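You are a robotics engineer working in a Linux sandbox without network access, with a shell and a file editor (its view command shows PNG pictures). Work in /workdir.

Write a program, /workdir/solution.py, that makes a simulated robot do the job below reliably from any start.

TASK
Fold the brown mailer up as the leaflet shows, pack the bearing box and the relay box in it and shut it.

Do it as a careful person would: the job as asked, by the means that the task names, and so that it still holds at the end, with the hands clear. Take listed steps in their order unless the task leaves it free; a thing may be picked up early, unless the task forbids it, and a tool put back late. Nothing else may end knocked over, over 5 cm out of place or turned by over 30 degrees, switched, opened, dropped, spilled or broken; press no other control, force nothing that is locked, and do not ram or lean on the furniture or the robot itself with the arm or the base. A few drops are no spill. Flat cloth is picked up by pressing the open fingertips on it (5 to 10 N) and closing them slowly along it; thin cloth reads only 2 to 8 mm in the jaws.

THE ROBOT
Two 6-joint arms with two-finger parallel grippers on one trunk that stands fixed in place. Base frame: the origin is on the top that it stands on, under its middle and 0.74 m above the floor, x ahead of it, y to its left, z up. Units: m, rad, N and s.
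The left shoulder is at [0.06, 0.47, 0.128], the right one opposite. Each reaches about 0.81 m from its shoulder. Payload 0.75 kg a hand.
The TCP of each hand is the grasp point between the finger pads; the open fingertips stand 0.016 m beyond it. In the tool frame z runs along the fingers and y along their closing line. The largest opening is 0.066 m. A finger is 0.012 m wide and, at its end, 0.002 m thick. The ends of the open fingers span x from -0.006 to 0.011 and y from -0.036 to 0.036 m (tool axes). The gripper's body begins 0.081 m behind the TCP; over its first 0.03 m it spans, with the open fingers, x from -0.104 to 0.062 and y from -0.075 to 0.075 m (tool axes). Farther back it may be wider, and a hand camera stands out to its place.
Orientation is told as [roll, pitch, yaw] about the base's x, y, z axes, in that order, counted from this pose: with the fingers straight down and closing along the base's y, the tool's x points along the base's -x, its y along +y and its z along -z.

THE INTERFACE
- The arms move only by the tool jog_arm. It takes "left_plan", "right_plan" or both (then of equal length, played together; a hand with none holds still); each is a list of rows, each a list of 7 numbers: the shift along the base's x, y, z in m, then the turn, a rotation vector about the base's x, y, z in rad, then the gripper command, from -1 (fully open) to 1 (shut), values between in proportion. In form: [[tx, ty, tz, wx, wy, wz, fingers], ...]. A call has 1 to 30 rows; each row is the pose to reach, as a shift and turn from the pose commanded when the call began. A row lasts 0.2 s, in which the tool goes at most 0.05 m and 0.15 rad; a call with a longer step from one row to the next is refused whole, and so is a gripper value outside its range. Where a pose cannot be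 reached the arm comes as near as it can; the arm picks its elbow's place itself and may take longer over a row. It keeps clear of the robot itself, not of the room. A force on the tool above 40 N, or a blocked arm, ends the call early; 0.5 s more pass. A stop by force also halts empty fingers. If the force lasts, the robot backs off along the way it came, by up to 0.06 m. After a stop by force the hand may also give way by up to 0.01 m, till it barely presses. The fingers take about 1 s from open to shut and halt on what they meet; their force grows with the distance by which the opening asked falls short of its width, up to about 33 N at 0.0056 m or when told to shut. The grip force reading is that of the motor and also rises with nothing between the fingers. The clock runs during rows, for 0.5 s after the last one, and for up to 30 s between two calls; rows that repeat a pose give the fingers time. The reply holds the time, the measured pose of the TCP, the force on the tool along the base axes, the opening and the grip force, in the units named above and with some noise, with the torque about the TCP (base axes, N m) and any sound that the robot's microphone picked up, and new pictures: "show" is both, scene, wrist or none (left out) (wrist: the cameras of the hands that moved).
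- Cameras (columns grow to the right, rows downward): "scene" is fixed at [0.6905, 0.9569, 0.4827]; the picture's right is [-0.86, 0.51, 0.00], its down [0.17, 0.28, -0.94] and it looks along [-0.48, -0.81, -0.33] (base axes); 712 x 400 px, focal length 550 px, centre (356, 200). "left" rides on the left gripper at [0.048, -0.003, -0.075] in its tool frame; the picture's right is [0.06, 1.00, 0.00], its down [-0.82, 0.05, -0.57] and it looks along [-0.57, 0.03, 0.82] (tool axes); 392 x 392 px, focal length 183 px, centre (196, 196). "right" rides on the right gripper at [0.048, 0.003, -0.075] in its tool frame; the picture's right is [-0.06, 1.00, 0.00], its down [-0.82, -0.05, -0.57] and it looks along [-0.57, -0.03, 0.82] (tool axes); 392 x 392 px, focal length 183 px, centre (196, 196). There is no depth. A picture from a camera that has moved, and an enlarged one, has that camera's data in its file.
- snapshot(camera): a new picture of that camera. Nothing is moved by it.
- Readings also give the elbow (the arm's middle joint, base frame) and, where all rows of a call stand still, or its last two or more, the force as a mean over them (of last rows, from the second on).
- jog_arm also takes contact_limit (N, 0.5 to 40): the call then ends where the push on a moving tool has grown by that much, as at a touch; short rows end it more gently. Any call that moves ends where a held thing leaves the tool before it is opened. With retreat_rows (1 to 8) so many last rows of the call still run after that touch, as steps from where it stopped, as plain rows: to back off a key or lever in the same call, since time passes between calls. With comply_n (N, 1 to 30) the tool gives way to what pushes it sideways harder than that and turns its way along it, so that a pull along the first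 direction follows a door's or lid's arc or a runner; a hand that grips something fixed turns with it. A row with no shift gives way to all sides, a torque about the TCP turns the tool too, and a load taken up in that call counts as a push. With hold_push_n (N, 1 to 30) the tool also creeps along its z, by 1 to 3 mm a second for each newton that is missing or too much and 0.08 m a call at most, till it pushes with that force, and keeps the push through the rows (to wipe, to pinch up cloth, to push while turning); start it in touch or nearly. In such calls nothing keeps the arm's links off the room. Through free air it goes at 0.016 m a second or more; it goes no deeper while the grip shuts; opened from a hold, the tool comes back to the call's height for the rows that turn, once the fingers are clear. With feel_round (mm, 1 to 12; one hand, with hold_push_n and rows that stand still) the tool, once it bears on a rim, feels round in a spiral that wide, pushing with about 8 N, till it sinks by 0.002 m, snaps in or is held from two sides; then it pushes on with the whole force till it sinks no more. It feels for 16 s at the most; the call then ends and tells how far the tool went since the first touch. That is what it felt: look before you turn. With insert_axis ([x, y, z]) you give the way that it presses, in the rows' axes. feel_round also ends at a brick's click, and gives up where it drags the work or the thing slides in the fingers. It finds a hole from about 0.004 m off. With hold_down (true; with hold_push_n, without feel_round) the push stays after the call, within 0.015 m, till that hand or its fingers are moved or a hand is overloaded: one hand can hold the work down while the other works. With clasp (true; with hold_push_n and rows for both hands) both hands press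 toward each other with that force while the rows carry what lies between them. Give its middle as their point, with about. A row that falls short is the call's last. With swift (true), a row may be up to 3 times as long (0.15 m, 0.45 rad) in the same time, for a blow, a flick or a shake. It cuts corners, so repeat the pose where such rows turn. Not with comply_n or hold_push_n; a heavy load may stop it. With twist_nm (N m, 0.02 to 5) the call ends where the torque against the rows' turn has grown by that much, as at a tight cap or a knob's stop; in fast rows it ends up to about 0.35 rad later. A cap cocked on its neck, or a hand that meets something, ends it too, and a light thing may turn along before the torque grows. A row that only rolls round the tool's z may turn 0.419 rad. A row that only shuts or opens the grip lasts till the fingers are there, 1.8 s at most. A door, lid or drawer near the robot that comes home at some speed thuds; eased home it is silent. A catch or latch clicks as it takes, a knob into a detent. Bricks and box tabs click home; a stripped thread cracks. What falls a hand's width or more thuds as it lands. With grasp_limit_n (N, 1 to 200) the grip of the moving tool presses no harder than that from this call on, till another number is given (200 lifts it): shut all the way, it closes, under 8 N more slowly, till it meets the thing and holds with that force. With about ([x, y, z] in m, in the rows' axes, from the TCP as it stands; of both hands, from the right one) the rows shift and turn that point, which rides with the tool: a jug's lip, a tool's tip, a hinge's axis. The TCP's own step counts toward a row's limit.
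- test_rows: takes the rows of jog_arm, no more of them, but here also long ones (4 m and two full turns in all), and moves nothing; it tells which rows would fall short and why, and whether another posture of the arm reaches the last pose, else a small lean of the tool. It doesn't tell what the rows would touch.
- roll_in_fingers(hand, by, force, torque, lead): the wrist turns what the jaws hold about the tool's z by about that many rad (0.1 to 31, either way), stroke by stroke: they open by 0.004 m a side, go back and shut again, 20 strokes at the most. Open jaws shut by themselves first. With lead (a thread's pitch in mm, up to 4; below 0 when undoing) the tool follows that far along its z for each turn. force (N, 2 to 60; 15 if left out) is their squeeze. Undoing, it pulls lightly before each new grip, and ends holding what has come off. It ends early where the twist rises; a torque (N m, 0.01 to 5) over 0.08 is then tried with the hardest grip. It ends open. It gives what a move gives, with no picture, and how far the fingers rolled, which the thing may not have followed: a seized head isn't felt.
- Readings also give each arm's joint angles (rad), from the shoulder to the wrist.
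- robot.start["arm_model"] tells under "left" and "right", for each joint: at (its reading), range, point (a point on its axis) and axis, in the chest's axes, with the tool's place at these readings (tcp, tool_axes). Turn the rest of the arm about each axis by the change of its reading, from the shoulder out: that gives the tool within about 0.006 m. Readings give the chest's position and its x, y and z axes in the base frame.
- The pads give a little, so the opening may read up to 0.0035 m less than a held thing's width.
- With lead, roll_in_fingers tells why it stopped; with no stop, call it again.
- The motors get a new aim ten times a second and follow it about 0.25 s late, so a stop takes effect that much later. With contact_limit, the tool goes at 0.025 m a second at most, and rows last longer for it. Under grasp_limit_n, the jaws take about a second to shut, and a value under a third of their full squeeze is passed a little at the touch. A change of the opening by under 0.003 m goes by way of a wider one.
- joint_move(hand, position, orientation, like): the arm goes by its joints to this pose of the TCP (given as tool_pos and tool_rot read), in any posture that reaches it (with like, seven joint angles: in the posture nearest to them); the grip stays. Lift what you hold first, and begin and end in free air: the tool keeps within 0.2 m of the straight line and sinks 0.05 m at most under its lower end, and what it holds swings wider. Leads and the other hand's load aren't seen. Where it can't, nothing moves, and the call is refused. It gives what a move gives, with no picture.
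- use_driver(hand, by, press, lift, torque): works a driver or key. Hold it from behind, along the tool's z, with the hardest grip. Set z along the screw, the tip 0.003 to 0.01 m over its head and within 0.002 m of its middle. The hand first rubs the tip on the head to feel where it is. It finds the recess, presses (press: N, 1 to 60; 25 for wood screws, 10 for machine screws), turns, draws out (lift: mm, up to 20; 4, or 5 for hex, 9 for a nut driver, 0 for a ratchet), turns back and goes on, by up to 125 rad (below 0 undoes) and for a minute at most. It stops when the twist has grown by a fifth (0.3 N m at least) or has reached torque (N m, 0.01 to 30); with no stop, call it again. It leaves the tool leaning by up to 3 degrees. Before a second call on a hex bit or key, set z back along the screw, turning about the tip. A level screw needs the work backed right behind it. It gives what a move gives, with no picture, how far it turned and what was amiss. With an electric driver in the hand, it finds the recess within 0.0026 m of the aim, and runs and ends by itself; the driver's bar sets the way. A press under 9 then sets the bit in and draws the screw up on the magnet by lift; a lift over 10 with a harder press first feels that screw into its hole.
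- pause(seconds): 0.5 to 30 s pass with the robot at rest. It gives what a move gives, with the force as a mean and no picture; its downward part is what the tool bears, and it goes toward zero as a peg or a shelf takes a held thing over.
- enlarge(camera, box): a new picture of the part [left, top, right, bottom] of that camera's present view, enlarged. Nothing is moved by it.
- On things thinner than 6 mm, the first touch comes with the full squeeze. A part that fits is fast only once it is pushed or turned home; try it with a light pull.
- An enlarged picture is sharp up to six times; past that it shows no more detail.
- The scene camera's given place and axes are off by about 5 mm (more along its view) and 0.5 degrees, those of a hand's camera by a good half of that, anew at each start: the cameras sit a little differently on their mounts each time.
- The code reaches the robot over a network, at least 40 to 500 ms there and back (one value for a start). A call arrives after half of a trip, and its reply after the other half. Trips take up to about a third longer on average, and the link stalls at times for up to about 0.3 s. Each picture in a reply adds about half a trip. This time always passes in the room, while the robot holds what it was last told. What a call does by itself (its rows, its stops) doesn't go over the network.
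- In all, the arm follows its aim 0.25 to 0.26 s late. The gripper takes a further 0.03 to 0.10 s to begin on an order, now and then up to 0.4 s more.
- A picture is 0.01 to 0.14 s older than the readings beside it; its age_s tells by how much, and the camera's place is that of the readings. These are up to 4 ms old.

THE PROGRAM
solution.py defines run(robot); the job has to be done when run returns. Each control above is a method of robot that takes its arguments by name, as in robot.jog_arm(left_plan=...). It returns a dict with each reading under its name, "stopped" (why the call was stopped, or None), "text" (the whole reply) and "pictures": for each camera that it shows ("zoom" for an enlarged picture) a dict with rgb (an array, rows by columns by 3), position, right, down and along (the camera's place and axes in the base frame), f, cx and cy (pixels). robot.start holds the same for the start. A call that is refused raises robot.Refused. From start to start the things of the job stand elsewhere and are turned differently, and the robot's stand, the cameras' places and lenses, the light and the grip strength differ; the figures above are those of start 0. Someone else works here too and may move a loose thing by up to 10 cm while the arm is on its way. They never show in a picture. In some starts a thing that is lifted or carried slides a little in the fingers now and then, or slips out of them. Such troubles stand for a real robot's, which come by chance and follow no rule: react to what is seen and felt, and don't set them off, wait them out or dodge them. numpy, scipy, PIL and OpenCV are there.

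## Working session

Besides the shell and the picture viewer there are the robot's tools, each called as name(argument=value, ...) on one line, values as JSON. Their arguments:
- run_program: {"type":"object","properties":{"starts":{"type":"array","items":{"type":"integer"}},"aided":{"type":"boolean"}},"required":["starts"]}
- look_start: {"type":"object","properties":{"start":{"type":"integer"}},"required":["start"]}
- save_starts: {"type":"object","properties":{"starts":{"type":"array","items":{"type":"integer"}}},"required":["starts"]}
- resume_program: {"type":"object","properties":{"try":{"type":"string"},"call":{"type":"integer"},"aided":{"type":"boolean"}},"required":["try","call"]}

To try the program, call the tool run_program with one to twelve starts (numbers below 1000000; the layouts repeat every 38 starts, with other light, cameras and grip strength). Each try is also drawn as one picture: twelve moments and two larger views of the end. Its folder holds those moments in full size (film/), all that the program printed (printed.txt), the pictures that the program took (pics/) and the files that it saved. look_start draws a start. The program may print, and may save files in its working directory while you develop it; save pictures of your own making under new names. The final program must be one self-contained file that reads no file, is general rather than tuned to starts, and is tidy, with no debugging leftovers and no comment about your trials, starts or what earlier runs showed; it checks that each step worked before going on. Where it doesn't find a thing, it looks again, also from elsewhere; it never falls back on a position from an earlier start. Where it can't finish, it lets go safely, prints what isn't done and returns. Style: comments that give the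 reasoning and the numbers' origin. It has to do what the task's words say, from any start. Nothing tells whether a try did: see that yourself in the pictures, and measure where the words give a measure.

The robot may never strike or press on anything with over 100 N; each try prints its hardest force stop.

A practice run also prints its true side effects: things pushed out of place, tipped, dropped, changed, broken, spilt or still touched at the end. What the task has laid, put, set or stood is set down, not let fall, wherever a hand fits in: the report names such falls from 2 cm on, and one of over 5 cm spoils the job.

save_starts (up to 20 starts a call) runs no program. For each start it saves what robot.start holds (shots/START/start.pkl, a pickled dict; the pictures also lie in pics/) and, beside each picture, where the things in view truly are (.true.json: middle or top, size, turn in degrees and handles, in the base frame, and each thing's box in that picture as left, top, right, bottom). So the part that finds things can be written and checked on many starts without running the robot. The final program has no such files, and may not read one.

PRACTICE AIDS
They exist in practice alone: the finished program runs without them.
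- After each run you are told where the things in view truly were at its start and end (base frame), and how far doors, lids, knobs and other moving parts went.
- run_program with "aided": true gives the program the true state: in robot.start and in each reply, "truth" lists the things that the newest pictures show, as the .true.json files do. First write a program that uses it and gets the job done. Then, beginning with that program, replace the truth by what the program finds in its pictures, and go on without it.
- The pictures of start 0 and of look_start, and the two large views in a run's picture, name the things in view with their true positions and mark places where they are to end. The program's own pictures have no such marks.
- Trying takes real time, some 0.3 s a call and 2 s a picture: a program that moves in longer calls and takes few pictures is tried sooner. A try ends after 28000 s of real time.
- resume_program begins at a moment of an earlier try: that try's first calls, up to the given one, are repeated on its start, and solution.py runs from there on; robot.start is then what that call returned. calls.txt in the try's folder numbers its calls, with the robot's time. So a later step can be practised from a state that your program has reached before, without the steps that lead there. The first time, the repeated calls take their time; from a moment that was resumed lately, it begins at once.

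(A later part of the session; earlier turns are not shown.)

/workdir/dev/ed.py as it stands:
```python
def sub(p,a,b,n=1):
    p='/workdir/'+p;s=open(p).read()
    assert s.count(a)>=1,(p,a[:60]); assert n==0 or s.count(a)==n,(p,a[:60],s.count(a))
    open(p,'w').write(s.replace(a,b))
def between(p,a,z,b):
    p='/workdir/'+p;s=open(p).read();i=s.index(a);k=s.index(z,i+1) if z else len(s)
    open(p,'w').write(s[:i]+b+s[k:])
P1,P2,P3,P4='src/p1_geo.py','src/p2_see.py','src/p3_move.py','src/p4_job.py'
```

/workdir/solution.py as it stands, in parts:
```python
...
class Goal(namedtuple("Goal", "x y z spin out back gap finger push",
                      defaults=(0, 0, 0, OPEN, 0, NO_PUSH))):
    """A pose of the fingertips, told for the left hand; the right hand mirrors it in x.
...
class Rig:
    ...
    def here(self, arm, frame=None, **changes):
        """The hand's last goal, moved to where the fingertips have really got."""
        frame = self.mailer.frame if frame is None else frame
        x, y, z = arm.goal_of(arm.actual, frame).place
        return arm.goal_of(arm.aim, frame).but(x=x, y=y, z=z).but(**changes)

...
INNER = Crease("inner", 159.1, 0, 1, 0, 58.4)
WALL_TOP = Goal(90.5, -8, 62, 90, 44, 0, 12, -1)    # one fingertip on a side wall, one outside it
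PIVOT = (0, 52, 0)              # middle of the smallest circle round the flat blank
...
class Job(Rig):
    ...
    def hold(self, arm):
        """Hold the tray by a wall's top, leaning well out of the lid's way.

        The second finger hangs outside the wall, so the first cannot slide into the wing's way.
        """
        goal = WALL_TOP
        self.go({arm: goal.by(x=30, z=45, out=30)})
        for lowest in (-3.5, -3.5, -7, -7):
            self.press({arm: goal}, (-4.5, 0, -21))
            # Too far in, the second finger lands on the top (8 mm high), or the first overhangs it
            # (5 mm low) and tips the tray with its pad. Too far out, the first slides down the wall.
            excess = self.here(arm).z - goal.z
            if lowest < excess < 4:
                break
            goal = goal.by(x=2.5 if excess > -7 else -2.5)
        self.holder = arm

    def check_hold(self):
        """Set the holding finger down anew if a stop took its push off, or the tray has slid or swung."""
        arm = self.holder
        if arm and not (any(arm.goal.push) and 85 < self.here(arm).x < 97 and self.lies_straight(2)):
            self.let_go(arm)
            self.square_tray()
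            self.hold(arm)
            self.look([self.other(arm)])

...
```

View /tmp/inside.png

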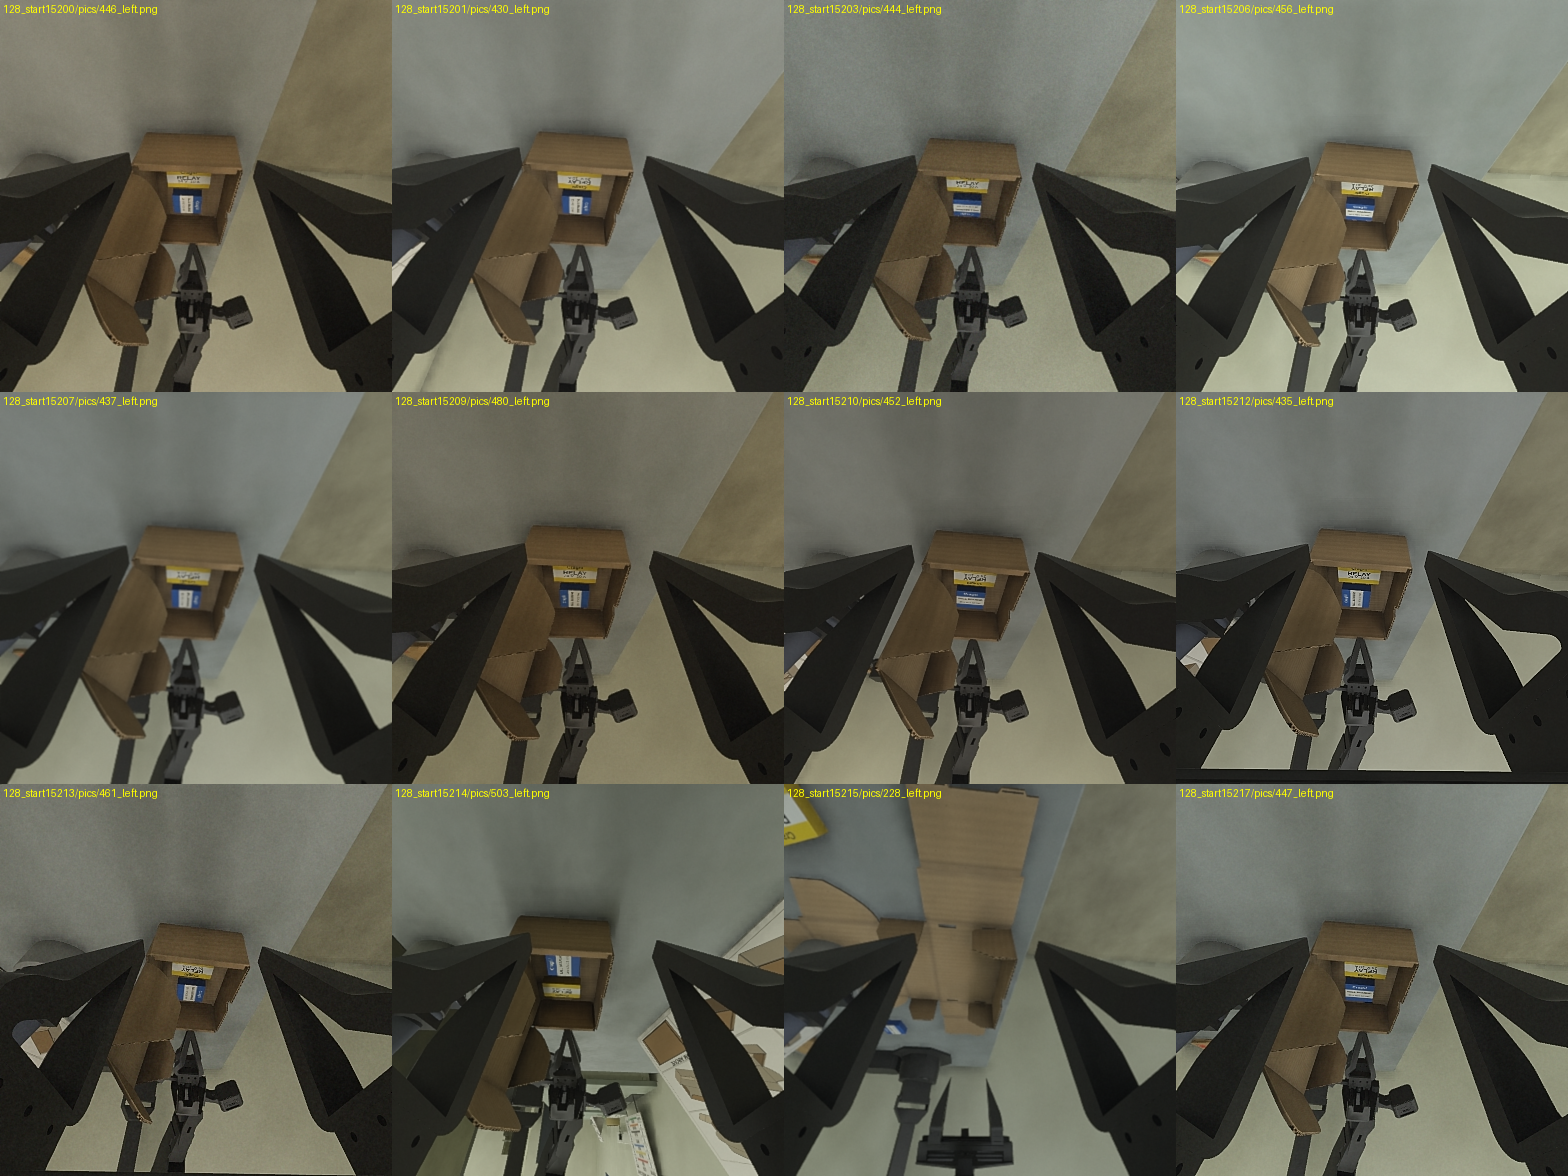

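```bash
cd /workdir && sed -n 300,640p src/p4_job.py
```

```text
            plans[arm] = [goal.but(z=arm.goal.z, push=friction + push) for goal in route[1:]]
        self.go(plans, 50, dwell=1, frame=BENCH)
        self.lift(self.arms, 30, BENCH)
        self.mailer.frame = end

    def pinch_up(self, arm, crease, free, force=13, squeeze=7):
        """Raise a flat panel's edge by some 15 degrees, so that a finger fits under it.

        One fingertip presses just inside the crease, the other closes lightly on
        the edge, and the hand rolls about the first. A lean of 2.3 degrees puts the
        second just over the table. Squeezing too lightly it slips off the edge, too
        hard it jumps it, so each try varies lean, squeeze and its margin from the edge.
        """
        name = crease.panel + ("" if crease is FRONT else arm.mark)
        for attempt in range(12):
            margin, lean = (3, 2, 4, 1, 2)[attempt % 5], (2.3, 3, 3, 3.5)[attempt % 4]
            self.press({arm: crease.goal(crease.length + margin - OPEN, 4, lean, OPEN, -1)}, (0, 0, -20))
            out = (arm.goal.x - crease.x) * crease.along_x + (arm.goal.y - crease.y) * crease.along_y
            z, gap = arm.goal.z, 46
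            self.go({arm: crease.goal(out, z, lean, gap, (margin - OPEN) / gap, -2, -20)},
                    dwell=3, grasp_limit_n=squeeze * (1, 0.79, 1)[attempt % 3])
            self.go({arm: [crease.goal(out, z, lean - 42.3 * share, gap, (margin + 4 * share - OPEN) / gap,
                                       2 * share - 2, (20 - force) * share - 20)
                           for share in np.linspace(0, 1, 12)[1:]]})
            self.go({arm: arm.goal.but(gap=OPEN, finger=-1)})
            self.lift([arm], 50, grasp_limit_n=200)
            if self.look(free, {name: (-3, 15, 36)})[name] > 9:
                return
        raise Failed("the %s would not come up" % crease.panel)

    def fold_front(self):
        """Fold the front wall to nearly 150 degrees and hold it there: 0.6 of that stays."""
        arm, holder = self.left, self.right
        self.recentre(np.inf)       # far out, the arm is too soft for the pinch
        self.pinch_up(arm, FRONT, self.arms, force=20, squeeze=10)
        self.recentre(7)
        for _ in range(4):
            angle = self.mailer.angles["front"]
            if angle < 50:
                self.scoop_front(arm, holder, angle)
            else:
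                self.go({arm: front_grip(angle, 30, 32, 90)}, trim=0.7)
                self.go({arm: [front_grip(angle, gap, 32, 40) for gap in (30, 0)]}, dwell=2)
            # Past 138 degrees the ears rest on the side flaps, and the wall has to be pushed on.
            self.go({arm: [front_grip(a, 0, 32, 40) for a in np.linspace(max(angle, 70), 138, 8)]
                     + [front_grip(143, 0, 32, 40, push=(0, 0, -10)),
                        front_grip(146, 0, 32, 40, push=(0, 0, -14))]}, dwell=3)
            self.wait(20)
            self.go({arm: [front_grip(140, 0, 32, 40, push=(0, 0, -3))]
                     + [front_grip(a, 0, 32, 40) for a in np.linspace(135, 90, 6)]
                     + [front_grip(90, 30, 32, 40), front_grip(90, 30, 32, 90)]})
            ears = {"front ear" + mark: (-36, -12, 9) for mark in "+-"}
            if self.look(self.arms, {"front": (0, 87, 105), **ears})["front"] > 81:
                return
        raise Failed("the front wall does not stand")

    def scoop_front(self, arm, holder, angle):
        """Lift the front wall to 60 degrees on one finger and close the jaws on it."""
        crease, lean = FRONT._replace(x=32), 30
        # The fingertip passes halfway between the table and the wall's edge.
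        edge = crease.length * sin(angle)
        depth = (edge + HALF_CARD - np.clip(edge / 2 + 1.5, 7, 9)) / cos(lean)

        def under(a, share=1):
            push = share * (140 / crease.length * sin(a) + 1.2 * cos(a))    # the crease takes 140 N mm
            return crease.goal(crease.length * cos(a) + HALF_CARD - depth * sin(lean),
                               crease.length * sin(a) + HALF_CARD - depth * cos(lean),
                               lean, 36, 1, -push).but(out=20)

        def against_holder(goals, **options):
            self.go({arm: goals, holder: [holder.goal.but(push=(0, -goal.push[1], -20)) for goal in goals]},
                    250, **options)

        first = under(angle, 0)
        self.go({arm: Goal(80, -100, 70, 0, 22, -10, 40), holder: Goal(60, 28, 60, 90, 20, gap=0)})
        self.press({holder: Goal(60, 28, 4, 90, 20, gap=0)}, (0, 0, -20))
        # The joints' friction makes the hand dip as it moves inward, and a fingertip pushed along the
        # table digs in. So the stroke is measured in free air first, and made higher if it sticks.
        for higher in (0, 2, 4):
            self.go({arm: [first.by(y=-30, z=30), first.by(y=-30, z=14)]})
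            self.go({arm: first.by(y=-14, z=14)}, 30, trim=0.9)
            self.go({arm: [first.by(y=-18, z=8), first.by(y=-18, z=higher), first.by(z=higher)]}, 30)
            if self.here(arm).y > first.y - 5:
                break
        against_holder([under(angle, 0.5)] + [under(a) for a in np.linspace(angle, 60, 7)]
                       + [front_grip(60, gap, 32, 40, 20, finger=0.85, push=(0, 2.5, 0)) for gap in (30, 20)])
        against_holder([front_grip(60, 10, 32, 40, 20, finger=0.6, push=(0, 1, 0)),
                        front_grip(60, 0, 32, 40, 20)], dwell=3, trim=1)
        self.lift([holder], 30)
        self.go({holder: Goal(170, 15, 100, 90, 10, gap=0)})

    def fold_ears(self, arm):
        """Fold one side's ears while the other hand pins the blank down.

        The side flap's edge is pinched up now too, as no wall stands in the hand's way yet.
        """
        holder = self.other(arm)
        self.recentre()
        self.go({holder: Goal(135, 15, 90, 90, 10, gap=0)})
        self.press({holder: Goal(125, 15, 4, 90, 10, gap=0)}, (0, 0, -20))
        self.look([arm])
        for crease in (INNER, BACK_EAR):
            self.go({arm: crease.goal(crease.length - 50, 90, 0, OPEN, -1)})
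            self.pinch_up(arm, crease, [arm])
        for name, fold in (("back ear", self.fold_back_ear), ("front ear", self.fold_front_ear)):
            for _ in range(3):
                fold(arm, self.mailer.angles[name + arm.mark])
                if self.look([arm], {name + arm.mark: (-18, 90, 111)})[name + arm.mark] > 80:
                    break
            else:
                raise Failed("a %s does not stand square" % name)
        self.lift([holder], 80)
        self.stand_back([holder])

    def fold_back_ear(self, arm, angle):
        """One finger lifts the ear, pushes it over and presses it flat; it springs back to upright."""
        ear, lean = BACK_EAR, 20
        depth = min(ear.length * sin(angle) - 5, 13) / cos(lean)

        def at(a, lift=0, press=0):
            tilt = np.interp(a, [90, 140], [lean, 12])
            if a <= 90 - lean:
                # The ear's edge rides on the finger, whose tip is depth beyond it.
                out = ear.length * cos(a) + HALF_CARD - depth * sin(lean)
                z = ear.length * sin(a) + HALF_CARD - depth * cos(lean)
                return ear.goal(out, z, tilt, 40, 1, -lift * cos(a))
            reach = ear.length - max(depth, 12)
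            out, z = reach * cos(a) + HALF_CARD * sin(a), HALF_CARD + reach * sin(a) - HALF_CARD * cos(a)
            return ear.goal(out, z, tilt, 40, 1, -press * sin(a), press * cos(a))

        self.go({arm: [at(angle).by(x=25, z=75), at(angle).by(x=12, z=30)]}, trim=0.7)
        self.go({arm: at(angle).by(x=12)})
        self.go({arm: [at(a, lift=2.5) for a in np.linspace(min(angle, 70), 70, 6)]
                 + [at(a) for a in np.linspace(70, 172, 8)[1:]] + [at(172, press=5)]}, 40, dwell=4)
        self.go({arm: [at(a) for a in np.linspace(172, 86, 5)] + [at(86).by(x=8), at(86).by(x=8, z=50)]})

    def fold_front_ear(self, arm, angle):
        """Grip the upright ear and hold it at 160 degrees for 10 s; it springs back to square."""
        wall = self.mailer.angles["front"]

        def at(a, gap, height=34, reach=40):
            return Goal(90 + reach * cos(a), -54 - height * cos(wall) + reach * sin(a) * sin(wall),
                        HALF_CARD + height * sin(wall) + reach * sin(a) * cos(wall),
                        a, 12 * cos(a), 12 * sin(a) + wall - 90, gap)

        self.go({arm: at(angle, 30, 80)}, trim=0.7)
        self.go({arm: [at(angle, 30), at(angle, 0)]}, dwell=2)
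        self.go({arm: [at(a, 0) for a in np.linspace(angle, 162, 26)]})
        self.wait(10)
        self.go({arm: [at(a, 0) for a in np.linspace(155, 90, 10)] + [at(90, 30), at(90, 30, 90)]})

    def raise_back(self):
        """Raise back wall and lid by the right ear, and leave the right hand clamping it.

        The flap lies under the mast, so the left hand first pulls the blank out by
        its front wall, and brings it back while the lid rises.
        """
        puller, lifter = self.left, self.right
        self.look(self.arms)
        for _ in range(4):
            # One hand always keeps hold, as the floor may overhang the table's edge.
            if not 1 < puller.width < 6:
                self.grip_front(puller)
            if not lifter.goal.gap:
                eased = self.here(lifter, push=NO_PUSH)
                self.go({lifter: [eased, eased.but(gap=24), eased.by(y=-15, z=60, gap=24, back=0)]})
            if self.pull_out(puller, lifter) and self.lift_by_ear(puller, lifter):
                eased = self.here(puller, push=NO_PUSH)
                self.go({puller: [eased.but(gap=36), eased.by(x=20, z=50, gap=36)]})
                if self.look([puller], {"back": (30, 90, 96), "lid": (-24, 0, 12)})["back"] > 82:
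                    return
        raise Failed("the back wall is not up")

    def grip_front(self, arm):
        wall = self.mailer.angles["front"]
        self.go({arm: [self.here(arm, z=100, gap=30), front_grip(wall, 30, 45, 85, 28)]}, trim=0.7)
        self.go({arm: [front_grip(wall, gap, 45, 34, 28) for gap in (30, 0)]}, dwell=2)

    def pull_out(self, puller, watcher):
        """Pull the blank forward by its front wall; True if the flap is then clear of the mast."""
        far = on_table(CLEAR_OF_MAST, 0, 90)
        self.go({puller: self.moved(puller, self.here(puller, z=36.5, push=NO_PUSH), far),
                 watcher: self.moved(watcher, HOME.but(y=50), far)}, 50, dwell=1)
        self.mailer.frame = far
        # A lid that has been let go, or has leant on the mast, sinks back.
        sunk = {"back": (0, 9, 60), "lid": (-12, 0, 12)} if self.mailer.angles["back"] > 3 else {}
        self.look([watcher], sunk, move=False)
        # A floor that tilts at the table's edge is seen too far back; the hand on its wall knows better.
        error = self.here(puller).y - front_grip(86, 0, 45, 34).y
        if error < -6 and puller.width > 1:
            self.mailer.frame = self.mailer.frame @ on_table(0, error, 0)
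        return self.mailer.frame[0, 3] > CLEAR_OF_MAST - 12

    def lift_by_ear(self, puller, lifter):
        """Swing the back wall up and bring the blank home; False if the lid stayed behind."""
        wall = front_grip(88, 0, 45, 34, 28)

        def swing(start, end):
            plans = {puller: [], lifter: []}
            for angle in np.linspace(start, end, int((end - start) / 1.5) + 1)[1:]:
                x = max(self.safe_x - 10, np.interp(angle, [30, 45, 80], [CLEAR_OF_MAST, 290, 170]))
                force = 4 * sin(angle + 35)     # the crease's 140 N mm on the ear's lever
                # A floor that lies wholly past the table's edge is carried back over it, or it would catch.
                rise = min(angle / 2, np.interp(x - self.first_x, [140, 165], [0, 10]))
                goals = {lifter: ear_grip(angle, 0, push=(0, -force, 0)),
                         puller: wall.but(push=(0, force, np.interp(angle, [60, 80], [0, -3])))}
                for arm, goal in goals.items():
                    plans[arm].append(self.moved(arm, goal.by(z=rise), on_table(x, 0, 90)))
            return self.go(plans)

        angle = max(0, self.mailer.angles["back"])
        self.go({lifter: [Goal(120, 70, 100, 90, 5, 15, 30), ear_grip(angle, 30, 45)]}, trim=0.7)
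        self.go({lifter: [ear_grip(angle, 30), ear_grip(angle, 0)]}, dwell=2)
        if lifter.width < 0.8:      # card reads about 2 mm
            return False
        if angle < 20:
            swing(angle, 30)
            angle, self.mailer = 30, self.mailer.folded({"back": 30})
            # If the ear has slid in the fingers, the flap would be run against the mast's foot.
            seen, agreement = recognise([self.scene_view()], self.mailer, {"back": (0, 27, 39)}, False)
            if agreement > 0.38 and seen.angles["back"] < 17:
                return False
        arrived = swing(angle, 90)
        self.mailer.frame = BENCH @ on_table(*(self.here(puller, BENCH).place - wall.place)[:2], 0)
        if arrived:
            self.go({lifter: ear_grip(92, 0, push=(0, -3, -15)),
                     puller: self.here(puller, push=(0, 3, -3))}, 25)
            self.go({lifter: self.here(lifter, push=(0, 0, -15)), puller: self.here(puller, push=NO_PUSH)})
        return arrived

    def raise_side(self, arm):
        """Lift the side flap by its raised edge until the outer wall stands; it sinks back to 50."""
        outer, inner = "outer" + arm.mark, "inner" + arm.mark
        for _ in range(3):
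            panel = inverse(self.mailer.frame) @ self.mailer.panel_frames()[NAMES.index(inner)]
            edge = carry(panel, (217.5 * arm.side, 0, 0))
            x, z, lean, depth = abs(edge[0]) - 93.3, edge[2] - HALF_CARD, 14, min(13, edge[2] - 5)
            radius, first = np.hypot(x, z), np.degrees(np.arctan2(z, x))

            def at(angle, shorter, push=0):
                return Goal(93.3 + (radius - shorter) * cos(angle) + HALF_CARD - depth * sin(lean), -5,
                            HALF_CARD + (radius - shorter) * sin(angle) - depth * cos(lean),
                            90, lean, max(-22, -angle / 2), 40, 1, (-push * cos(angle), 0, 0))

            self.go({arm: [Goal(190, -5, 100, 60, gap=40), at(first, 0).by(x=12, z=30)]}, trim=0.7)
            self.go({arm: at(first, 0).by(x=12)})
            # The flap's two creases give under the push, which shortens it by 7 mm.
            arc = [at(angle, min(7, (angle - first) / 2.5), 2) for angle in np.linspace(first, 105, 11)]
            self.go({arm: arc}, 40, dwell=15)
            self.go({arm: [at(angle, 5) for angle in (95, 85, 75, 65)] + [at(60, -30)]})
            if self.look([arm], {outer: (0, 51, 72), inner: (0, 21, 51)})[outer] > 35:
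                return
        raise Failed("a side wall would not come up")

    def ease_back(self):
        """Let the clamped back wall out to 86 degrees: past 90 its corner blocks the wall's top."""
        arm = self.right
        for _ in range(4):
            excess = np.clip(self.mailer.angles["back"] - 86, -7, 7)
            if abs(excess) < 2:
                return
            goal = self.here(arm, push=(0, 0, -8))
            x, y, z = carry(hinge(np.array([0, 54, HALF_CARD]), -X_AXIS * np.radians(excess)), goal.place)
            self.go({arm: goal.but(y=y, z=z, back=goal.back + excess)}, 10, dwell=2)
            self.look([self.left], {"back": (78, 87, 96)})

    def roll_side(self, arm):
        """Roll the inner wall over the ears and lock it; each of its two tabs clicks when it is home."""
        wall = [name + arm.mark for name in ("outer", "top", "inner", "front ear", "back ear")]
        # Unlocked, all three creases spring back to about half of what they were bent by.
        sprung = dict(zip(wall, ((36, 52, 93), (3, 51, 93), (12, 51, 99))))
        clicks = self.clicks
        for attempt in range(4):
            self.check_hold()
            squeezed = self.roll_over(arm) and self.lock_tabs(arm)
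            self.go({arm: self.here(arm, push=NO_PUSH, gap=26)})
            self.go({arm: [arm.goal, Goal(88, 3, 85, 90, 0, -15, 26)]}, grasp_limit_n=200)
            self.mailer = self.mailer.folded(dict.fromkeys(wall, 90))
            if self.look([arm], sprung if self.clicks < clicks + 2 else {})[wall[0]] > 85 and squeezed:
                self.mailer = self.mailer.folded(dict.fromkeys(wall, 90))
                self.seat_tabs(arm)
                if self.clicks >= clicks + 2 or attempt > 1:
                    self.look([arm])
                    return
        raise Failed("the tabs of a side wall are not in their slots")

    def roll_over(self, arm):
        """One finger bends the inner wall down inside the ears, the other keeps the outer wall up."""
        def at(x, z, lean, gap=32):
            return Goal(x, 10, z, 90, lean, -15, gap, -1)

        if self.mailer.angles["top" + arm.mark] < 30:
            self.go({arm: [at(170, 135, 15), at(180, 125, 20), at(175, 78, 20)]}, trim=0.6)
            self.go({arm: [at(150, 75, 25), at(100, 75, 28)]}, 50)
        else:
            # Once rolled and sprung back, the wall lies low: the outer finger has to pick it up.
            self.go({arm: [at(150, 130, 15), at(135, 105, 28, 52), at(125, 72, 36, 52)]}, trim=0.6)
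            self.go({arm: [at(x, z, 38, 52) for x, z in ((85, 70), (68, 77), (58, 79))]}, 30)
        # Pressing near the fold takes so much force that the wall levers the ears into its own way.
        self.go({arm: [at(71, 74, 33), at(68, 64, 20), at(66, 54, 8), at(66, 45, 0)]}, 20, dwell=1)
        # A finger that is still at the walls' height has jammed the inner wall on an ear.
        return self.here(arm).z < 56 and self.go({arm: [at(68, 33, 0, 30), at(71, 14, -4, 30)]}, 30, dwell=1)

    def lock_tabs(self, arm):
        """Squeeze the double wall, which brings the tabs over their slots, and slide them home."""
        squeeze = Goal(90, 10, 17, 90, 0, -15, 0)
        for lean in (-4, -7, -7):
            # The tabs ride over the floor, so the inner wall and its finger have to rise by 3 mm.
            self.go({arm: [Goal(71, 10, 13, 90, lean, -15, 26 - lean, -1),
                           Goal(84, 10, 18, 90, 0, -15, 13, -1)]}, 15, dwell=2)
            self.go({arm: squeeze}, dwell=4)
            if arm.width < 12:      # three layers of card
                self.go({arm: squeeze.but(z=9, push=(0, 0, -12))}, 10, dwell=4, grasp_limit_n=8)
                return True
        return False

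    def seat_tabs(self, arm):
        """Press the wall's top level, which drives the tabs fully home."""
        flat = Goal(88, -25, 63, 0, 0, -15, 0)
        self.go({arm: flat.by(x=30, z=45)})
        self.press({arm: flat}, (0, 0, -20))
        self.lift([arm], 20)
        self.stand_back([arm])

    def left_side(self):
        """The right hand still clamps the back ear, which holds both the back wall and the tray."""
        self.ease_back()
        self.raise_side(self.left)
        self.look([self.left], {"back": (78, 87, 96)}, move=False)
        self.ease_back()
        self.roll_side(self.left)

    def right_side(self):
        """The finished left wall now keeps the back wall up, and the left hand holds the tray by it."""
        arm = self.right
        self.hold(self.left)
        eased = self.here(arm, push=NO_PUSH)
        self.go({arm: [eased, eased.but(gap=20), eased.by(y=-25, z=60, gap=20)]})
        self.look([arm], {"back": (72, 84, 93)})
        self.raise_side(arm)
        self.roll_side(arm)
```

```bash
cd /workdir && cat src/p3_move.py; cat dev/holds.py; cat mk.sh
```

```text
# -------------------------------------------------------------------- moving

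NO_PUSH = (0, 0, 0)
OPEN = 66


class Goal(namedtuple("Goal", "x y z spin out back gap finger push",
                      defaults=(0, 0, 0, OPEN, 0, NO_PUSH))):
    """A pose of the fingertips, told for the left hand; the right hand mirrors it in x.

    At spin 0 the jaws close along y, at 90 along x. The hand leans away from the
    mailer's middle by out and toward the lid by back. finger says which point is
    meant: 0 is between the fingertips; 1 is the front (spin 0) or outer (spin 90)
    fingertip and -1 the other one. push is the force to exert there.
    """

    def but(self, **changes):
        return self._replace(**changes)

    def by(self, x=0, y=0, z=0, **changes):
        return self._replace(x=self.x + x, y=self.y + y, z=self.z + z, **changes)

    def toward(self, other, share):
        return Goal(*(a + (np.asarray(b) - a) * share for a, b in zip(self, other)))

    @property
    def place(self):
        return np.array(self[:3], float)

    @property
    def axes(self):
        return Rotation.from_euler("XYZ", [-self.back, self.out, self.spin], True).as_matrix()

    @property
    def point(self):
        """The point that is meant, in tool axes: the fingertips end 16 mm beyond the TCP."""
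        return np.array([2.5, self.finger * self.gap / 2, 16])


def leaning(axes):
    back, out, spin = Rotation.from_matrix(axes).as_euler("XYZ", True)
    return dict(spin=wrap(spin - 40) + 40, out=out, back=-back)


class Arm:
    """One arm's kinematics, with its sag, friction and softness made up for."""

    JOINTS = [0, 1, 3, 4, 5, 6]                              # the third reading is no joint
    SAG = np.array([0, 2.8, 2, 12, 8, 0]) * 1e-3             # rad per N m of own weight
    FRICTION = np.array([3, 9, 8, 4.5, 4.7, 3.5]) * 1e-3     # rad by which a joint trails
    SOFTNESS = np.array([20, 3.8, 4, 16, 26, 100]) * 1e-3    # rad per N m of load
    BACKMOST = -0.22    # rad; a wall can stand so near that the upper arm meets it at -0.3

    def __init__(self, start, name):
        self.name, self.side, self.mark = name, *((1, "+") if name == "left" else (-1, "-"))
        model = start["arm_model"][name]
        chest = pose(np.array(start["chest axes"]).T, np.array(start["chest position"]) * 1000)
        self.zero = np.array(model["at"])[self.JOINTS]
        self.range = np.array(model["range"])[self.JOINTS]
        self.points = carry(chest, np.array(model["point"])[self.JOINTS] * 1000)
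        self.axes = unit(np.array(model["axis"])[self.JOINTS] @ chest[:3, :3].T)
        axes = Rotation.from_matrix(chest[:3, :3] @ np.array(model["tool_axes"]).T).as_matrix()
        self.tool = pose(axes, carry(chest, np.array(model["tcp"]) * 1000))
        self.offsets, self.mount = np.zeros(6), np.eye(4)    # found by Rig.calibrate
        self.goal = Goal(0, 0, 0)
        self.read(start)
        self.rest()
        self.commanded = self.forward(self.joints - 0.8 * self.sag(self.joints))[0]

    def forward(self, joints):
        """The tool's pose, and each joint's point and axis."""
        frame, points, axes = np.eye(4), [], []
        for point, axis, angle in zip(self.points, self.axes, joints - self.zero):
            points.append(carry(frame, point))
            axes.append(frame[:3, :3] @ axis)
            frame = frame @ hinge(point, axis * angle)
        return frame @ self.tool, np.array(points), np.array(axes)

    def solve(self, target, joints):
        for _ in range(40):
            tool, points, axes = self.forward(joints)
            error = np.r_[(target - tool)[:3, 3] / 1000, turn_between(tool, target)]
            if abs(error).max() < 1e-5:
                break
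            slopes = np.c_[np.cross(axes, tool[:3, 3] - points) / 1000, axes]
            step = np.linalg.solve(slopes @ slopes.T + 1e-6 * np.eye(6), slopes @ error)
            joints = joints + step * min(1, 0.4 / abs(step).max())
        return joints

    def sag(self, joints):
        tool, points, axes = self.forward(joints)
        masses = ((1, 0.8, 0.3 * points[1] + 0.7 * points[2]), (2, 0.75, (points[2] + points[4]) / 2),
                  (5, 0.9, points[4] + 90 * tool[:3, 2] - 10 * tool[:3, 0]))
        return self.SAG * sum((np.cross(centre - points, -9.81e-3 * kg * Z_AXIS) * axes).sum(1)
                              * (np.arange(6) <= link) for link, kg, centre in masses)

    def read(self, reply):
        axes = Rotation.from_euler("xyz", reply[self.name + "_tool_rot"]).as_matrix() * (-1, 1, -1)
        self.reading = pose(axes, np.array(reply[self.name + "_tool_pos"]) * 1000)
        coarse = np.array(reply[self.name + "_joint angles"])[self.JOINTS]
        fine = self.solve(self.reading, coarse)
        self.joints = fine if abs(fine - coarse).max() < 0.02 else coarse
        self.width = reply[self.name + "_grip_width"] * 1000
        self.actual = self.forward(self.joints + self.offsets)[0]

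    def rest(self):
        """Take the place where the hand is as its aim."""
        self.aim, self.aimed_joints = self.actual, self.joints
        self.goal = self.goal.but(push=NO_PUSH)
        self.lead, self.bias = np.zeros(6), np.zeros(3)

    def pose_of(self, goal, frame):
        flip = np.array([self.side, 1, 1])
        axes = flip[:, None] * goal.axes * (1, -self.side, -1)
        return frame @ pose(axes, goal.place * flip - axes @ (goal.point * (1, self.side, 1)))

    def goal_of(self, tool, frame, **changes):
        goal, flip, local = self.goal.but(**changes), np.array([self.side, 1, 1]), inverse(frame) @ tool
        x, y, z = carry(local, goal.point * (1, self.side, 1)) * flip
        axes = flip[:, None] * local[:3, :3] * (1, -self.side, -1)
        return goal.but(x=x, y=y, z=z, **leaning(axes))

    def hulls(self):
        """Corners of boxes round the gripper, the wrist and the forearm."""
        points, cube = self.forward(self.joints + self.offsets)[1], grid(*[(-35, 35)] * 3)
        body = np.r_[grid((-104, 62), (-75, 75), (-81, -150)), grid((0,), (-36, 36), (16,))]
        links = ((carry(self.actual, (0, 0, -150)), points[4]), (points[4], points[2]))
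        return [carry(self.actual, body)] + [np.r_[a + cube, b + cube] for a, b in links]

    def command(self, goal, frame):
        """The pose to ask for so that the fingertips truly reach the goal and push there."""
        for _ in range(6):
            self.goal, self.aim = goal, self.pose_of(goal, frame)
            target = pose(self.aim[:3, :3], self.aim[:3, 3] + self.bias)
            joints = self.solve(target, self.aimed_joints + self.offsets) - self.offsets
            # Leaning the hand inward brings the upper arm forward, about degree for degree.
            strain = np.degrees(self.BACKMOST - joints[1])
            if strain < 0.3:
                break
            goal = goal.but(out=goal.out - min(20, strain))
        joints = np.clip(joints, self.range[:, 0] + 0.05, self.range[:, 1] - 0.05)
        self.lead = np.clip(self.lead + 5 * (joints - self.aimed_joints), -self.FRICTION, self.FRICTION)
        self.aimed_joints = joints
        tool, points, axes = self.forward(joints + self.offsets)
        force = frame[:3, :3] @ np.multiply(goal.push, (self.side, 1, 1))
        levers = (carry(tool, goal.point * (1, self.side, 1)) - points) / 1000
        torques = (np.cross(levers, force) * axes).sum(1)
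        return self.forward(joints + self.lead - self.sag(joints) + self.SOFTNESS * torques)[0]


# Where the mailer is worked on: between the arms, its lid toward the robot, and
# just far enough out for a hand that leans back by 57 degrees to clear the mast.
BENCH = on_table(210, 0, 90)
HOME = Goal(160, -10, 130, out=15)    # clear of the mailer in any shape, and in full view of it


class Rig:
    """The two arms and the cameras, and what is believed about the mailer."""

    def __init__(self, robot):
        self.robot = robot
        self.arms = self.left, self.right = Arm(robot.start, "left"), Arm(robot.start, "right")
        self.scene = View(robot.start["pictures"]["scene"], camera_pose(robot.start["pictures"]["scene"]))
        self.mailer = Mailer(BENCH)
        self.tones, self.views = {}, []
        self.clicks = self.stops = 0

    def other(self, arm):
        return self.right if arm is self.left else self.left

    def call(self, control, **arguments):
        reply = getattr(self.robot, control)(**arguments)
        self.clicks += sum(line.count("click") for line in reply["text"].splitlines()
                           if line.startswith("heard"))
        if "left_tool_pos" in reply:
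            for arm in self.arms:
                arm.read(reply)
        return reply

    def wait(self, seconds):
        self.call("pause", seconds=seconds)

    def here(self, arm, frame=None, **changes):
        """The hand's last goal, moved to where the fingertips have really got."""
        frame = self.mailer.frame if frame is None else frame
        x, y, z = arm.goal_of(arm.actual, frame).place
        return arm.goal_of(arm.aim, frame).but(x=x, y=y, z=z).but(**changes)

    def go(self, plans, speed=125, dwell=0, trim=0, frame=None, **options):
        """Move hands through their goals at speed mm/s; False if something stopped them.

        dwell is the number of rows (0.2 s) to stay at the end. With trim, that share
        of the error left at the end is taken off the moves that follow.
        """
        frame = self.mailer.frame if frame is None else frame
        paths = {}
        for arm, goals in plans.items():
            goals, paths[arm] = [goals] if isinstance(goals, Goal) else goals, []
            last = arm.goal_of(arm.aim, frame, finger=goals[0].finger)
            for goal in goals:
                # A row takes at most 7.5 degrees, 14 mm of opening and 8 N.
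                count = int(0.999 * max(
                    norm(goal.place - last.place) * 5 / speed, abs(goal.gap - last.gap) / 14,
                    norm(np.subtract(goal[3:6], last[3:6])) / 7.5,
                    norm(np.subtract(goal.push, last.push)) / 8)) + 1
                paths[arm] += [last.toward(goal, (k + 1) / count) for k in range(count)]
                last = goal
        count = max(map(len, paths.values())) + dwell
        rows = [{arm: (arm.command(path[min(k, len(path) - 1)], frame), arm.goal.gap)
                 for arm, path in paths.items()} for k in range(count)]
        arrived = self.play(rows, options)
        for arm in plans:
            if arrived:
                arm.bias = np.clip(arm.bias + trim * (arm.aim - arm.actual)[:3, 3], -25, 25)
        return arrived

    def play(self, rows, options):
        """Send rows, each {arm: (pose, opening)}, in calls of 30."""
        while rows:
            rows = self.in_short_steps(rows)
            batch, plans = rows[:30], {}
            for arm in batch[0]:
                plans[arm.name + "_plan"] = [
                    np.r_[(row[arm][0] - arm.commanded)[:3, 3] / 1000,
                          turn_between(arm.commanded, row[arm][0]),
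                          np.clip(1 - 2 * row[arm][1] / OPEN, -1, 1)].round(6).tolist() for row in batch]
            reply = self.call("jog_arm", **plans, **options)
            if not reply["stopped"] and "out of reach" not in reply["text"]:
                for arm in batch[0]:
                    arm.commanded = batch[-1][arm][0]
                rows = rows[30:]
                continue
            standing = {arm: (arm.commanded, arm.goal.gap) for arm in self.arms}
            for arm in self.arms:
                arm.commanded = arm.reading
            # A panel that gives way between the jaws is reported as a lost hold: carry on.
            lost = re.search(r"row (\d+).*left the tool", reply["text"])
            if not lost:
                for arm in self.arms:
                    arm.rest()
                self.stops += 1
                if self.stops > 3:
                    raise Failed("the hands keep being stopped")
                return False
            rows = [{**standing, **row} for row in rows[min(int(lost[1]), len(rows) - 1):]]
        return True

    @staticmethod
    def in_short_steps(rows):
        """Split every step that exceeds the interface's 50 mm or 0.15 rad."""
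        result, last = [], {arm: arm.commanded for arm in rows[0]}
        for row in rows:
            moves = {arm: (turn_between(last[arm], row[arm][0]), (row[arm][0] - last[arm])[:3, 3])
                     for arm in row}
            count = int(max(max(norm(spin) / 0.147, norm(shift) / 49) for spin, shift in moves.values())) + 1
            for share in np.arange(1, count + 1) / count:
                result.append({arm: (pose(turn(spin * share) @ last[arm][:3, :3],
                                          last[arm][:3, 3] + shift * share), row[arm][1])
                               for arm, (spin, shift) in moves.items()})
            last = {arm: row[arm][0] for arm in row}
        return result

    def press(self, goals, force, frame=None):
        """Set fingertips down on a surface and press; the joints' give sets the force."""
        frame = self.mailer.frame if frame is None else frame
        for height in (30, 20, 20):
            self.go({arm: [goal.by(z=height), goal.by(z=8)] for arm, goal in goals.items()},
                    trim=0.6, frame=frame)
            if all(norm((arm.aim - arm.actual)[:2, 3]) < 2.5 for arm in goals):
                break
        self.go({arm: [goal.by(z=1), goal.but(push=(0, 0, -8))] for arm, goal in goals.items()},
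                20, frame=frame)
        for arm in goals:
            # Aiming at where the surface turned out to be is no way back up: the friction stays as it is.
            lead = arm.lead
            arm.command(self.here(arm, frame), frame)
            arm.lead = lead
        self.go({arm: arm.goal.but(push=force) for arm in goals}, frame=frame)

    def lift(self, arms, height=40, frame=None, **options):
        """Take the push off first, or the hand's spring would flick the work away."""
        eased = {arm: self.here(arm, frame, push=NO_PUSH) for arm in arms}
        self.go({arm: [goal, goal.by(z=height)] for arm, goal in eased.items()}, frame=frame, **options)

    def hand_view(self, arm):
        picture = self.call("snapshot", camera=arm.name)["pictures"][arm.name]
        camera = arm.actual @ inverse(arm.reading) @ camera_pose(picture) @ arm.mount
        return View(picture, camera, self.tones.get(arm.name), self.other(arm).hulls()[:1])

    def scene_view(self, middle=None):
        """The scene camera, enlarged to 0.9 mm a pixel like a hand's camera."""
        middle = carry(self.mailer.frame, (0, 30, 60)) if middle is None else middle
        half = np.array([320, 180]) * self.scene.focal / norm(middle - self.scene.camera[:3, 3])
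        half = np.minimum(half, self.scene.centre)
        pixel = np.clip(self.scene.project(middle), half, 2 * self.scene.centre - half)
        box = [int(value) for value in (*(pixel - half), *(pixel + half))]
        picture = self.call("enlarge", camera="scene", box=box)["pictures"]["zoom"]
        hulls = self.left.hulls() + self.right.hulls()
        return View(picture, self.scene.camera, self.tones.get("scene"), hulls)

    def stand_back(self, arms):
        self.go({arm: HOME for arm in arms}, 175, dwell=1, trim=0.5, frame=BENCH)

    def look(self, arms, expected=None, move=True, wary=False):
        """Update the belief from these hands' cameras and the scene camera; gives the creases' angles."""
        if move:
            self.stand_back(arms)
        for enough in (0.38, 0.35, 0.3):
            self.views = [self.hand_view(arm) for arm in arms] + [self.scene_view()]
            mailer, agreement = recognise(self.views, self.mailer, expected or {}, wary)
            if agreement > enough:
                self.mailer = mailer
                return mailer.angles
            self.go({arm: self.here(arm).by(z=25) for arm in arms}, dwell=1)
        raise Failed("the mailer was not found in the expected shape")

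    def calibrate(self):
        """Find the blank, and from views of it the arms' joint offsets and the cameras' mounts."""
        for attempt in range(3):
            self.go({arm: Goal(170, 30 - 40 * attempt, 170) for arm in self.arms}, dwell=1, frame=BENCH)
            self.tones = {}
            views = [self.hand_view(arm) for arm in self.arms] + [self.scene_view(BENCH[:3, 3])]
            self.tones = {name: view.tone for name, view in zip(("left", "right", "scene"), views)}
            self.mailer = scan_place(views, Mailer(on_table(190, 0, 0)), 125 + 50 * attempt, 180)
            shots = []
            for goal in (Goal(170, 0, 130, 70, 5, -10), Goal(130, 30, 100, 40, 25, 15), Goal(150, 20, 120),
                         Goal(130, 0, 80, -35, 20, -20), Goal(150, 10, 110, -70, 15, 5), HOME):
                self.go({arm: goal for arm in self.arms}, dwell=1, trim=0.5, frame=BENCH)
                for arm in self.arms:
                    view = self.hand_view(arm)
                    on_tool = inverse(arm.actual) @ view.camera @ inverse(arm.mount)
                    shots.append((arm, arm.joints, on_tool, view))
            self.fit_arms(shots, (15, 0.06))
            if self.fit_arms(shots, (4, 0.015)):
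                view = self.scene_view()
                fit_camera(view, self.mailer, (6, 0.012))
                self.scene.camera = view.camera
                return
            for arm in self.arms:
                arm.offsets, arm.mount = np.zeros(6), np.eye(4)
        raise Failed("the flat mailer was not found")

    def fit_arms(self, shots, doubt):
        """One round of the calibration; True if most views agree on the result."""
        blank, seen = self.mailer, []
        for arm, joints, on_tool, view in shots:
            if fit_camera(view, blank, doubt).mean() > 0.3:
                edges = find_edges(view, blank, 3)
                seen.append((arm, joints, on_tool, view.camera, edges.points[::4], edges.slopes[::4]))
        # The errors to expect: joint offsets, mount shift, mount turn; then the blank's place.
        scale = np.array(([0.015] * 3 + [0.05] * 3 + [2] * 3 + [0.005] * 3) * 2 + [15, 15, 3])

        def misfit(state):
            values = state * scale
            for arm, own in zip(self.arms, values[:24].reshape(2, 12)):
                arm.offsets, arm.mount = own[:6], pose(turn(own[9:]), own[6:9])
            self.mailer = blank.shifted(*values[24:])
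            moved, errors = self.mailer.frame @ inverse(blank.frame), [state]
            for arm, joints, on_tool, camera, points, slopes in seen:
                model = arm.forward(joints + arm.offsets)[0] @ on_tool @ arm.mount
                errors.append(((carry(camera @ inverse(model) @ moved, points) - points) * slopes).sum(1))
            return np.concatenate(errors)

        errors = misfit(least_squares(misfit, np.zeros(27), loss="soft_l1", max_nfev=30).x)
        for arm, joints, on_tool, view in shots:
            view.camera = arm.forward(joints + arm.offsets)[0] @ on_tool @ arm.mount
        for arm in self.arms:
            arm.aim = arm.actual = arm.forward(arm.joints + arm.offsets)[0]
        return len(seen) >= len(shots) - 2 and errors.std() < 1.5
import glob,re,sys
for f in sorted(glob.glob('/workdir/runs/*/log.txt')):
    if int(f.split('/')[3][:3])<int(sys.argv[1]): continue
    L=open(f).read().split('\n');o=[]
    for i,l in enumerate(L):
        if re.search(r' hold:\d+/press',l) and not re.search(r' hold:\d+/press',L[i+1]):
            g=lambda l:re.search(r'([+-])\[ *(\S+) +(\S+) +(\S+)\].* w(\d+)',l)
            a,b=g(L[i-1]),g(l);t=re.search(r' t(\d+)',l)
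            n=sum(bool(re.search(r' hold:\d+/press',x)) for x in L[max(0,i-12):i+1])
            o.append('%s%s>%s w%s t%s n%d'%(b[1],a[4],b[4],b[5],t[1] if t else 0,n))
    if o: print(f.split('/')[3].replace('_start','/'),' | '.join(o))
cd /workdir; cat src/p[1-4]*.py > dev/sol.py; python3 -m py_compile dev/sol.py
cat > /workdir/solution.py <<F
import sys; sys.path.insert(0,'/workdir/dev')
from h import *
def run(robot): go(robot,$1)
F
```

```bash
cd /workdir && python3 dev/holds.py 100 | cut -c1-200 | tail -50; grep -n "PANELS\|\"outer\|\"top\|\"inner" src/p1_geo.py
```

```text
106/3818 +61>61 w14 t1 n3
123/11410 +63>61 w14 t0 n3
126/11410 +62>61 w14 t0 n3 | -61>60 w14 t0 n3
127/11410 +62>61 w15 t0 n3 | -61>59 w15 t0 n3
130/15209 +63>62 w15 t0 n3
130/15215 +60>57 w15 t0 n3 | +60>57 w15 t2 n3
131/15215 +60>59 w14 t0 n3 | +59>59 w14 t0 n4 | -58>58 w14 t0 n10 | -59>59 w14 t0 n3
128:        "outer": ("floor", 93.3, [(93.3, -54.5), (102, -55.7), (152.3, -55.7), (152.3, 55.7),
130:        "top": ("outer", 152.3, [(152.3, -51.8), (159.1, -51.5), (159.1, 51.5), (152.3, 51.8)]),
131:        "inner": ("top", 159.1, [(159.1, -51.5), (217.5, -48.6), (217.5, -40), (220.5, -38),
142:PANELS = make_panels()
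143:NAMES = list(PANELS)
144:PARENT = np.array([NAMES.index(p.parent or "floor") for p in PANELS.values()])
148:    return name is not None and (name == root or rides_on(PANELS[name].parent, root))
157:    for number, panel in enumerate(PANELS.values()):
173:    for number, panel in enumerate(PANELS.values()):
205:        for name, panel in PANELS.items():
212:                for frame, panel in zip(self.panel_frames(), PANELS.values())]
```

```bash
cd /workdir && cat > /tmp/e.py <<'E'
import sys; sys.path.insert(0,'/workdir/dev')
from ed import *
sub(P4,'WALL_TOP = Goal(90.5, -8, 62, 90, 44, 0, 12, -1)    # one','WALL_TOP = Goal(92, -8, 62, 90, 44, 0, 11, -1)      # one')
sub(P4,'for lowest in (-3.5, -3.5, -7, -7):','for lowest in (-4.5, -7, -7):')
sub(P4,'lands on the top (8 mm high)','lands on the top (7 mm high)')
sub(P4,'if lowest < excess < 4:','if lowest < excess < 3.5:')
sub(P4,'85 < self.here(arm).x < 97','86 < self.here(arm).x < 98')
E
python3 /tmp/e.py && cat src/p[1-4]*.py > solution.py && python3 -m py_compile solution.py && awk 'length>110' solution.py; cp solution.py dev/sol_133.py; diff dev/sol_128.py solution.py
```

```text
905c905
< WALL_TOP = Goal(90.5, -8, 62, 90, 44, 0, 12, -1)    # one fingertip on a side wall, one outside it
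---
> WALL_TOP = Goal(92, -8, 62, 90, 44, 0, 11, -1)      # one fingertip on a side wall, one outside it
1457,1458c1457,1458
<         # Unlocked, all three creases spring back to about half.
<         sprung = dict(zip(wall, ((36, 52, 93), (39, 51, 93), (39, 51, 99))))
---
>         # Unlocked, all three creases spring back to about half of what they were bent by.
>         sprung = dict(zip(wall, ((36, 52, 93), (3, 51, 93), (12, 51, 99))))
1538c1538
<         for _ in range(3):
---
>         for lowest in (-4.5, -7, -7):
1540c1540,1541
<             # If the second finger has landed on the top, the first stands 8 mm too high.
---
>             # Too far in, the second finger lands on the top (7 mm high), or the first overhangs it
>             # (5 mm low) and tips the tray with its pad. Too far out, the first slides down the wall.
1542c1543
<             if -7 < excess < 4:
---
>             if lowest < excess < 3.5:
1544c1545
<             goal = goal.by(x=np.sign(excess) * 2.5)
---
>             goal = goal.by(x=2.5 if excess > -7 else -2.5)
1548c1549
<         """Set the holding finger down anew if the tray has slid from under it, or has swung round."""
---
>         """Set the holding finger down anew if a stop took its push off, or the tray has slid or swung."""
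1550c1551
<         if arm and not (85 < self.here(arm).x < 97 and self.lies_straight(2)):
---
>         if arm and not (any(arm.goal.push) and 86 < self.here(arm).x < 98 and self.lies_straight(2)):
```

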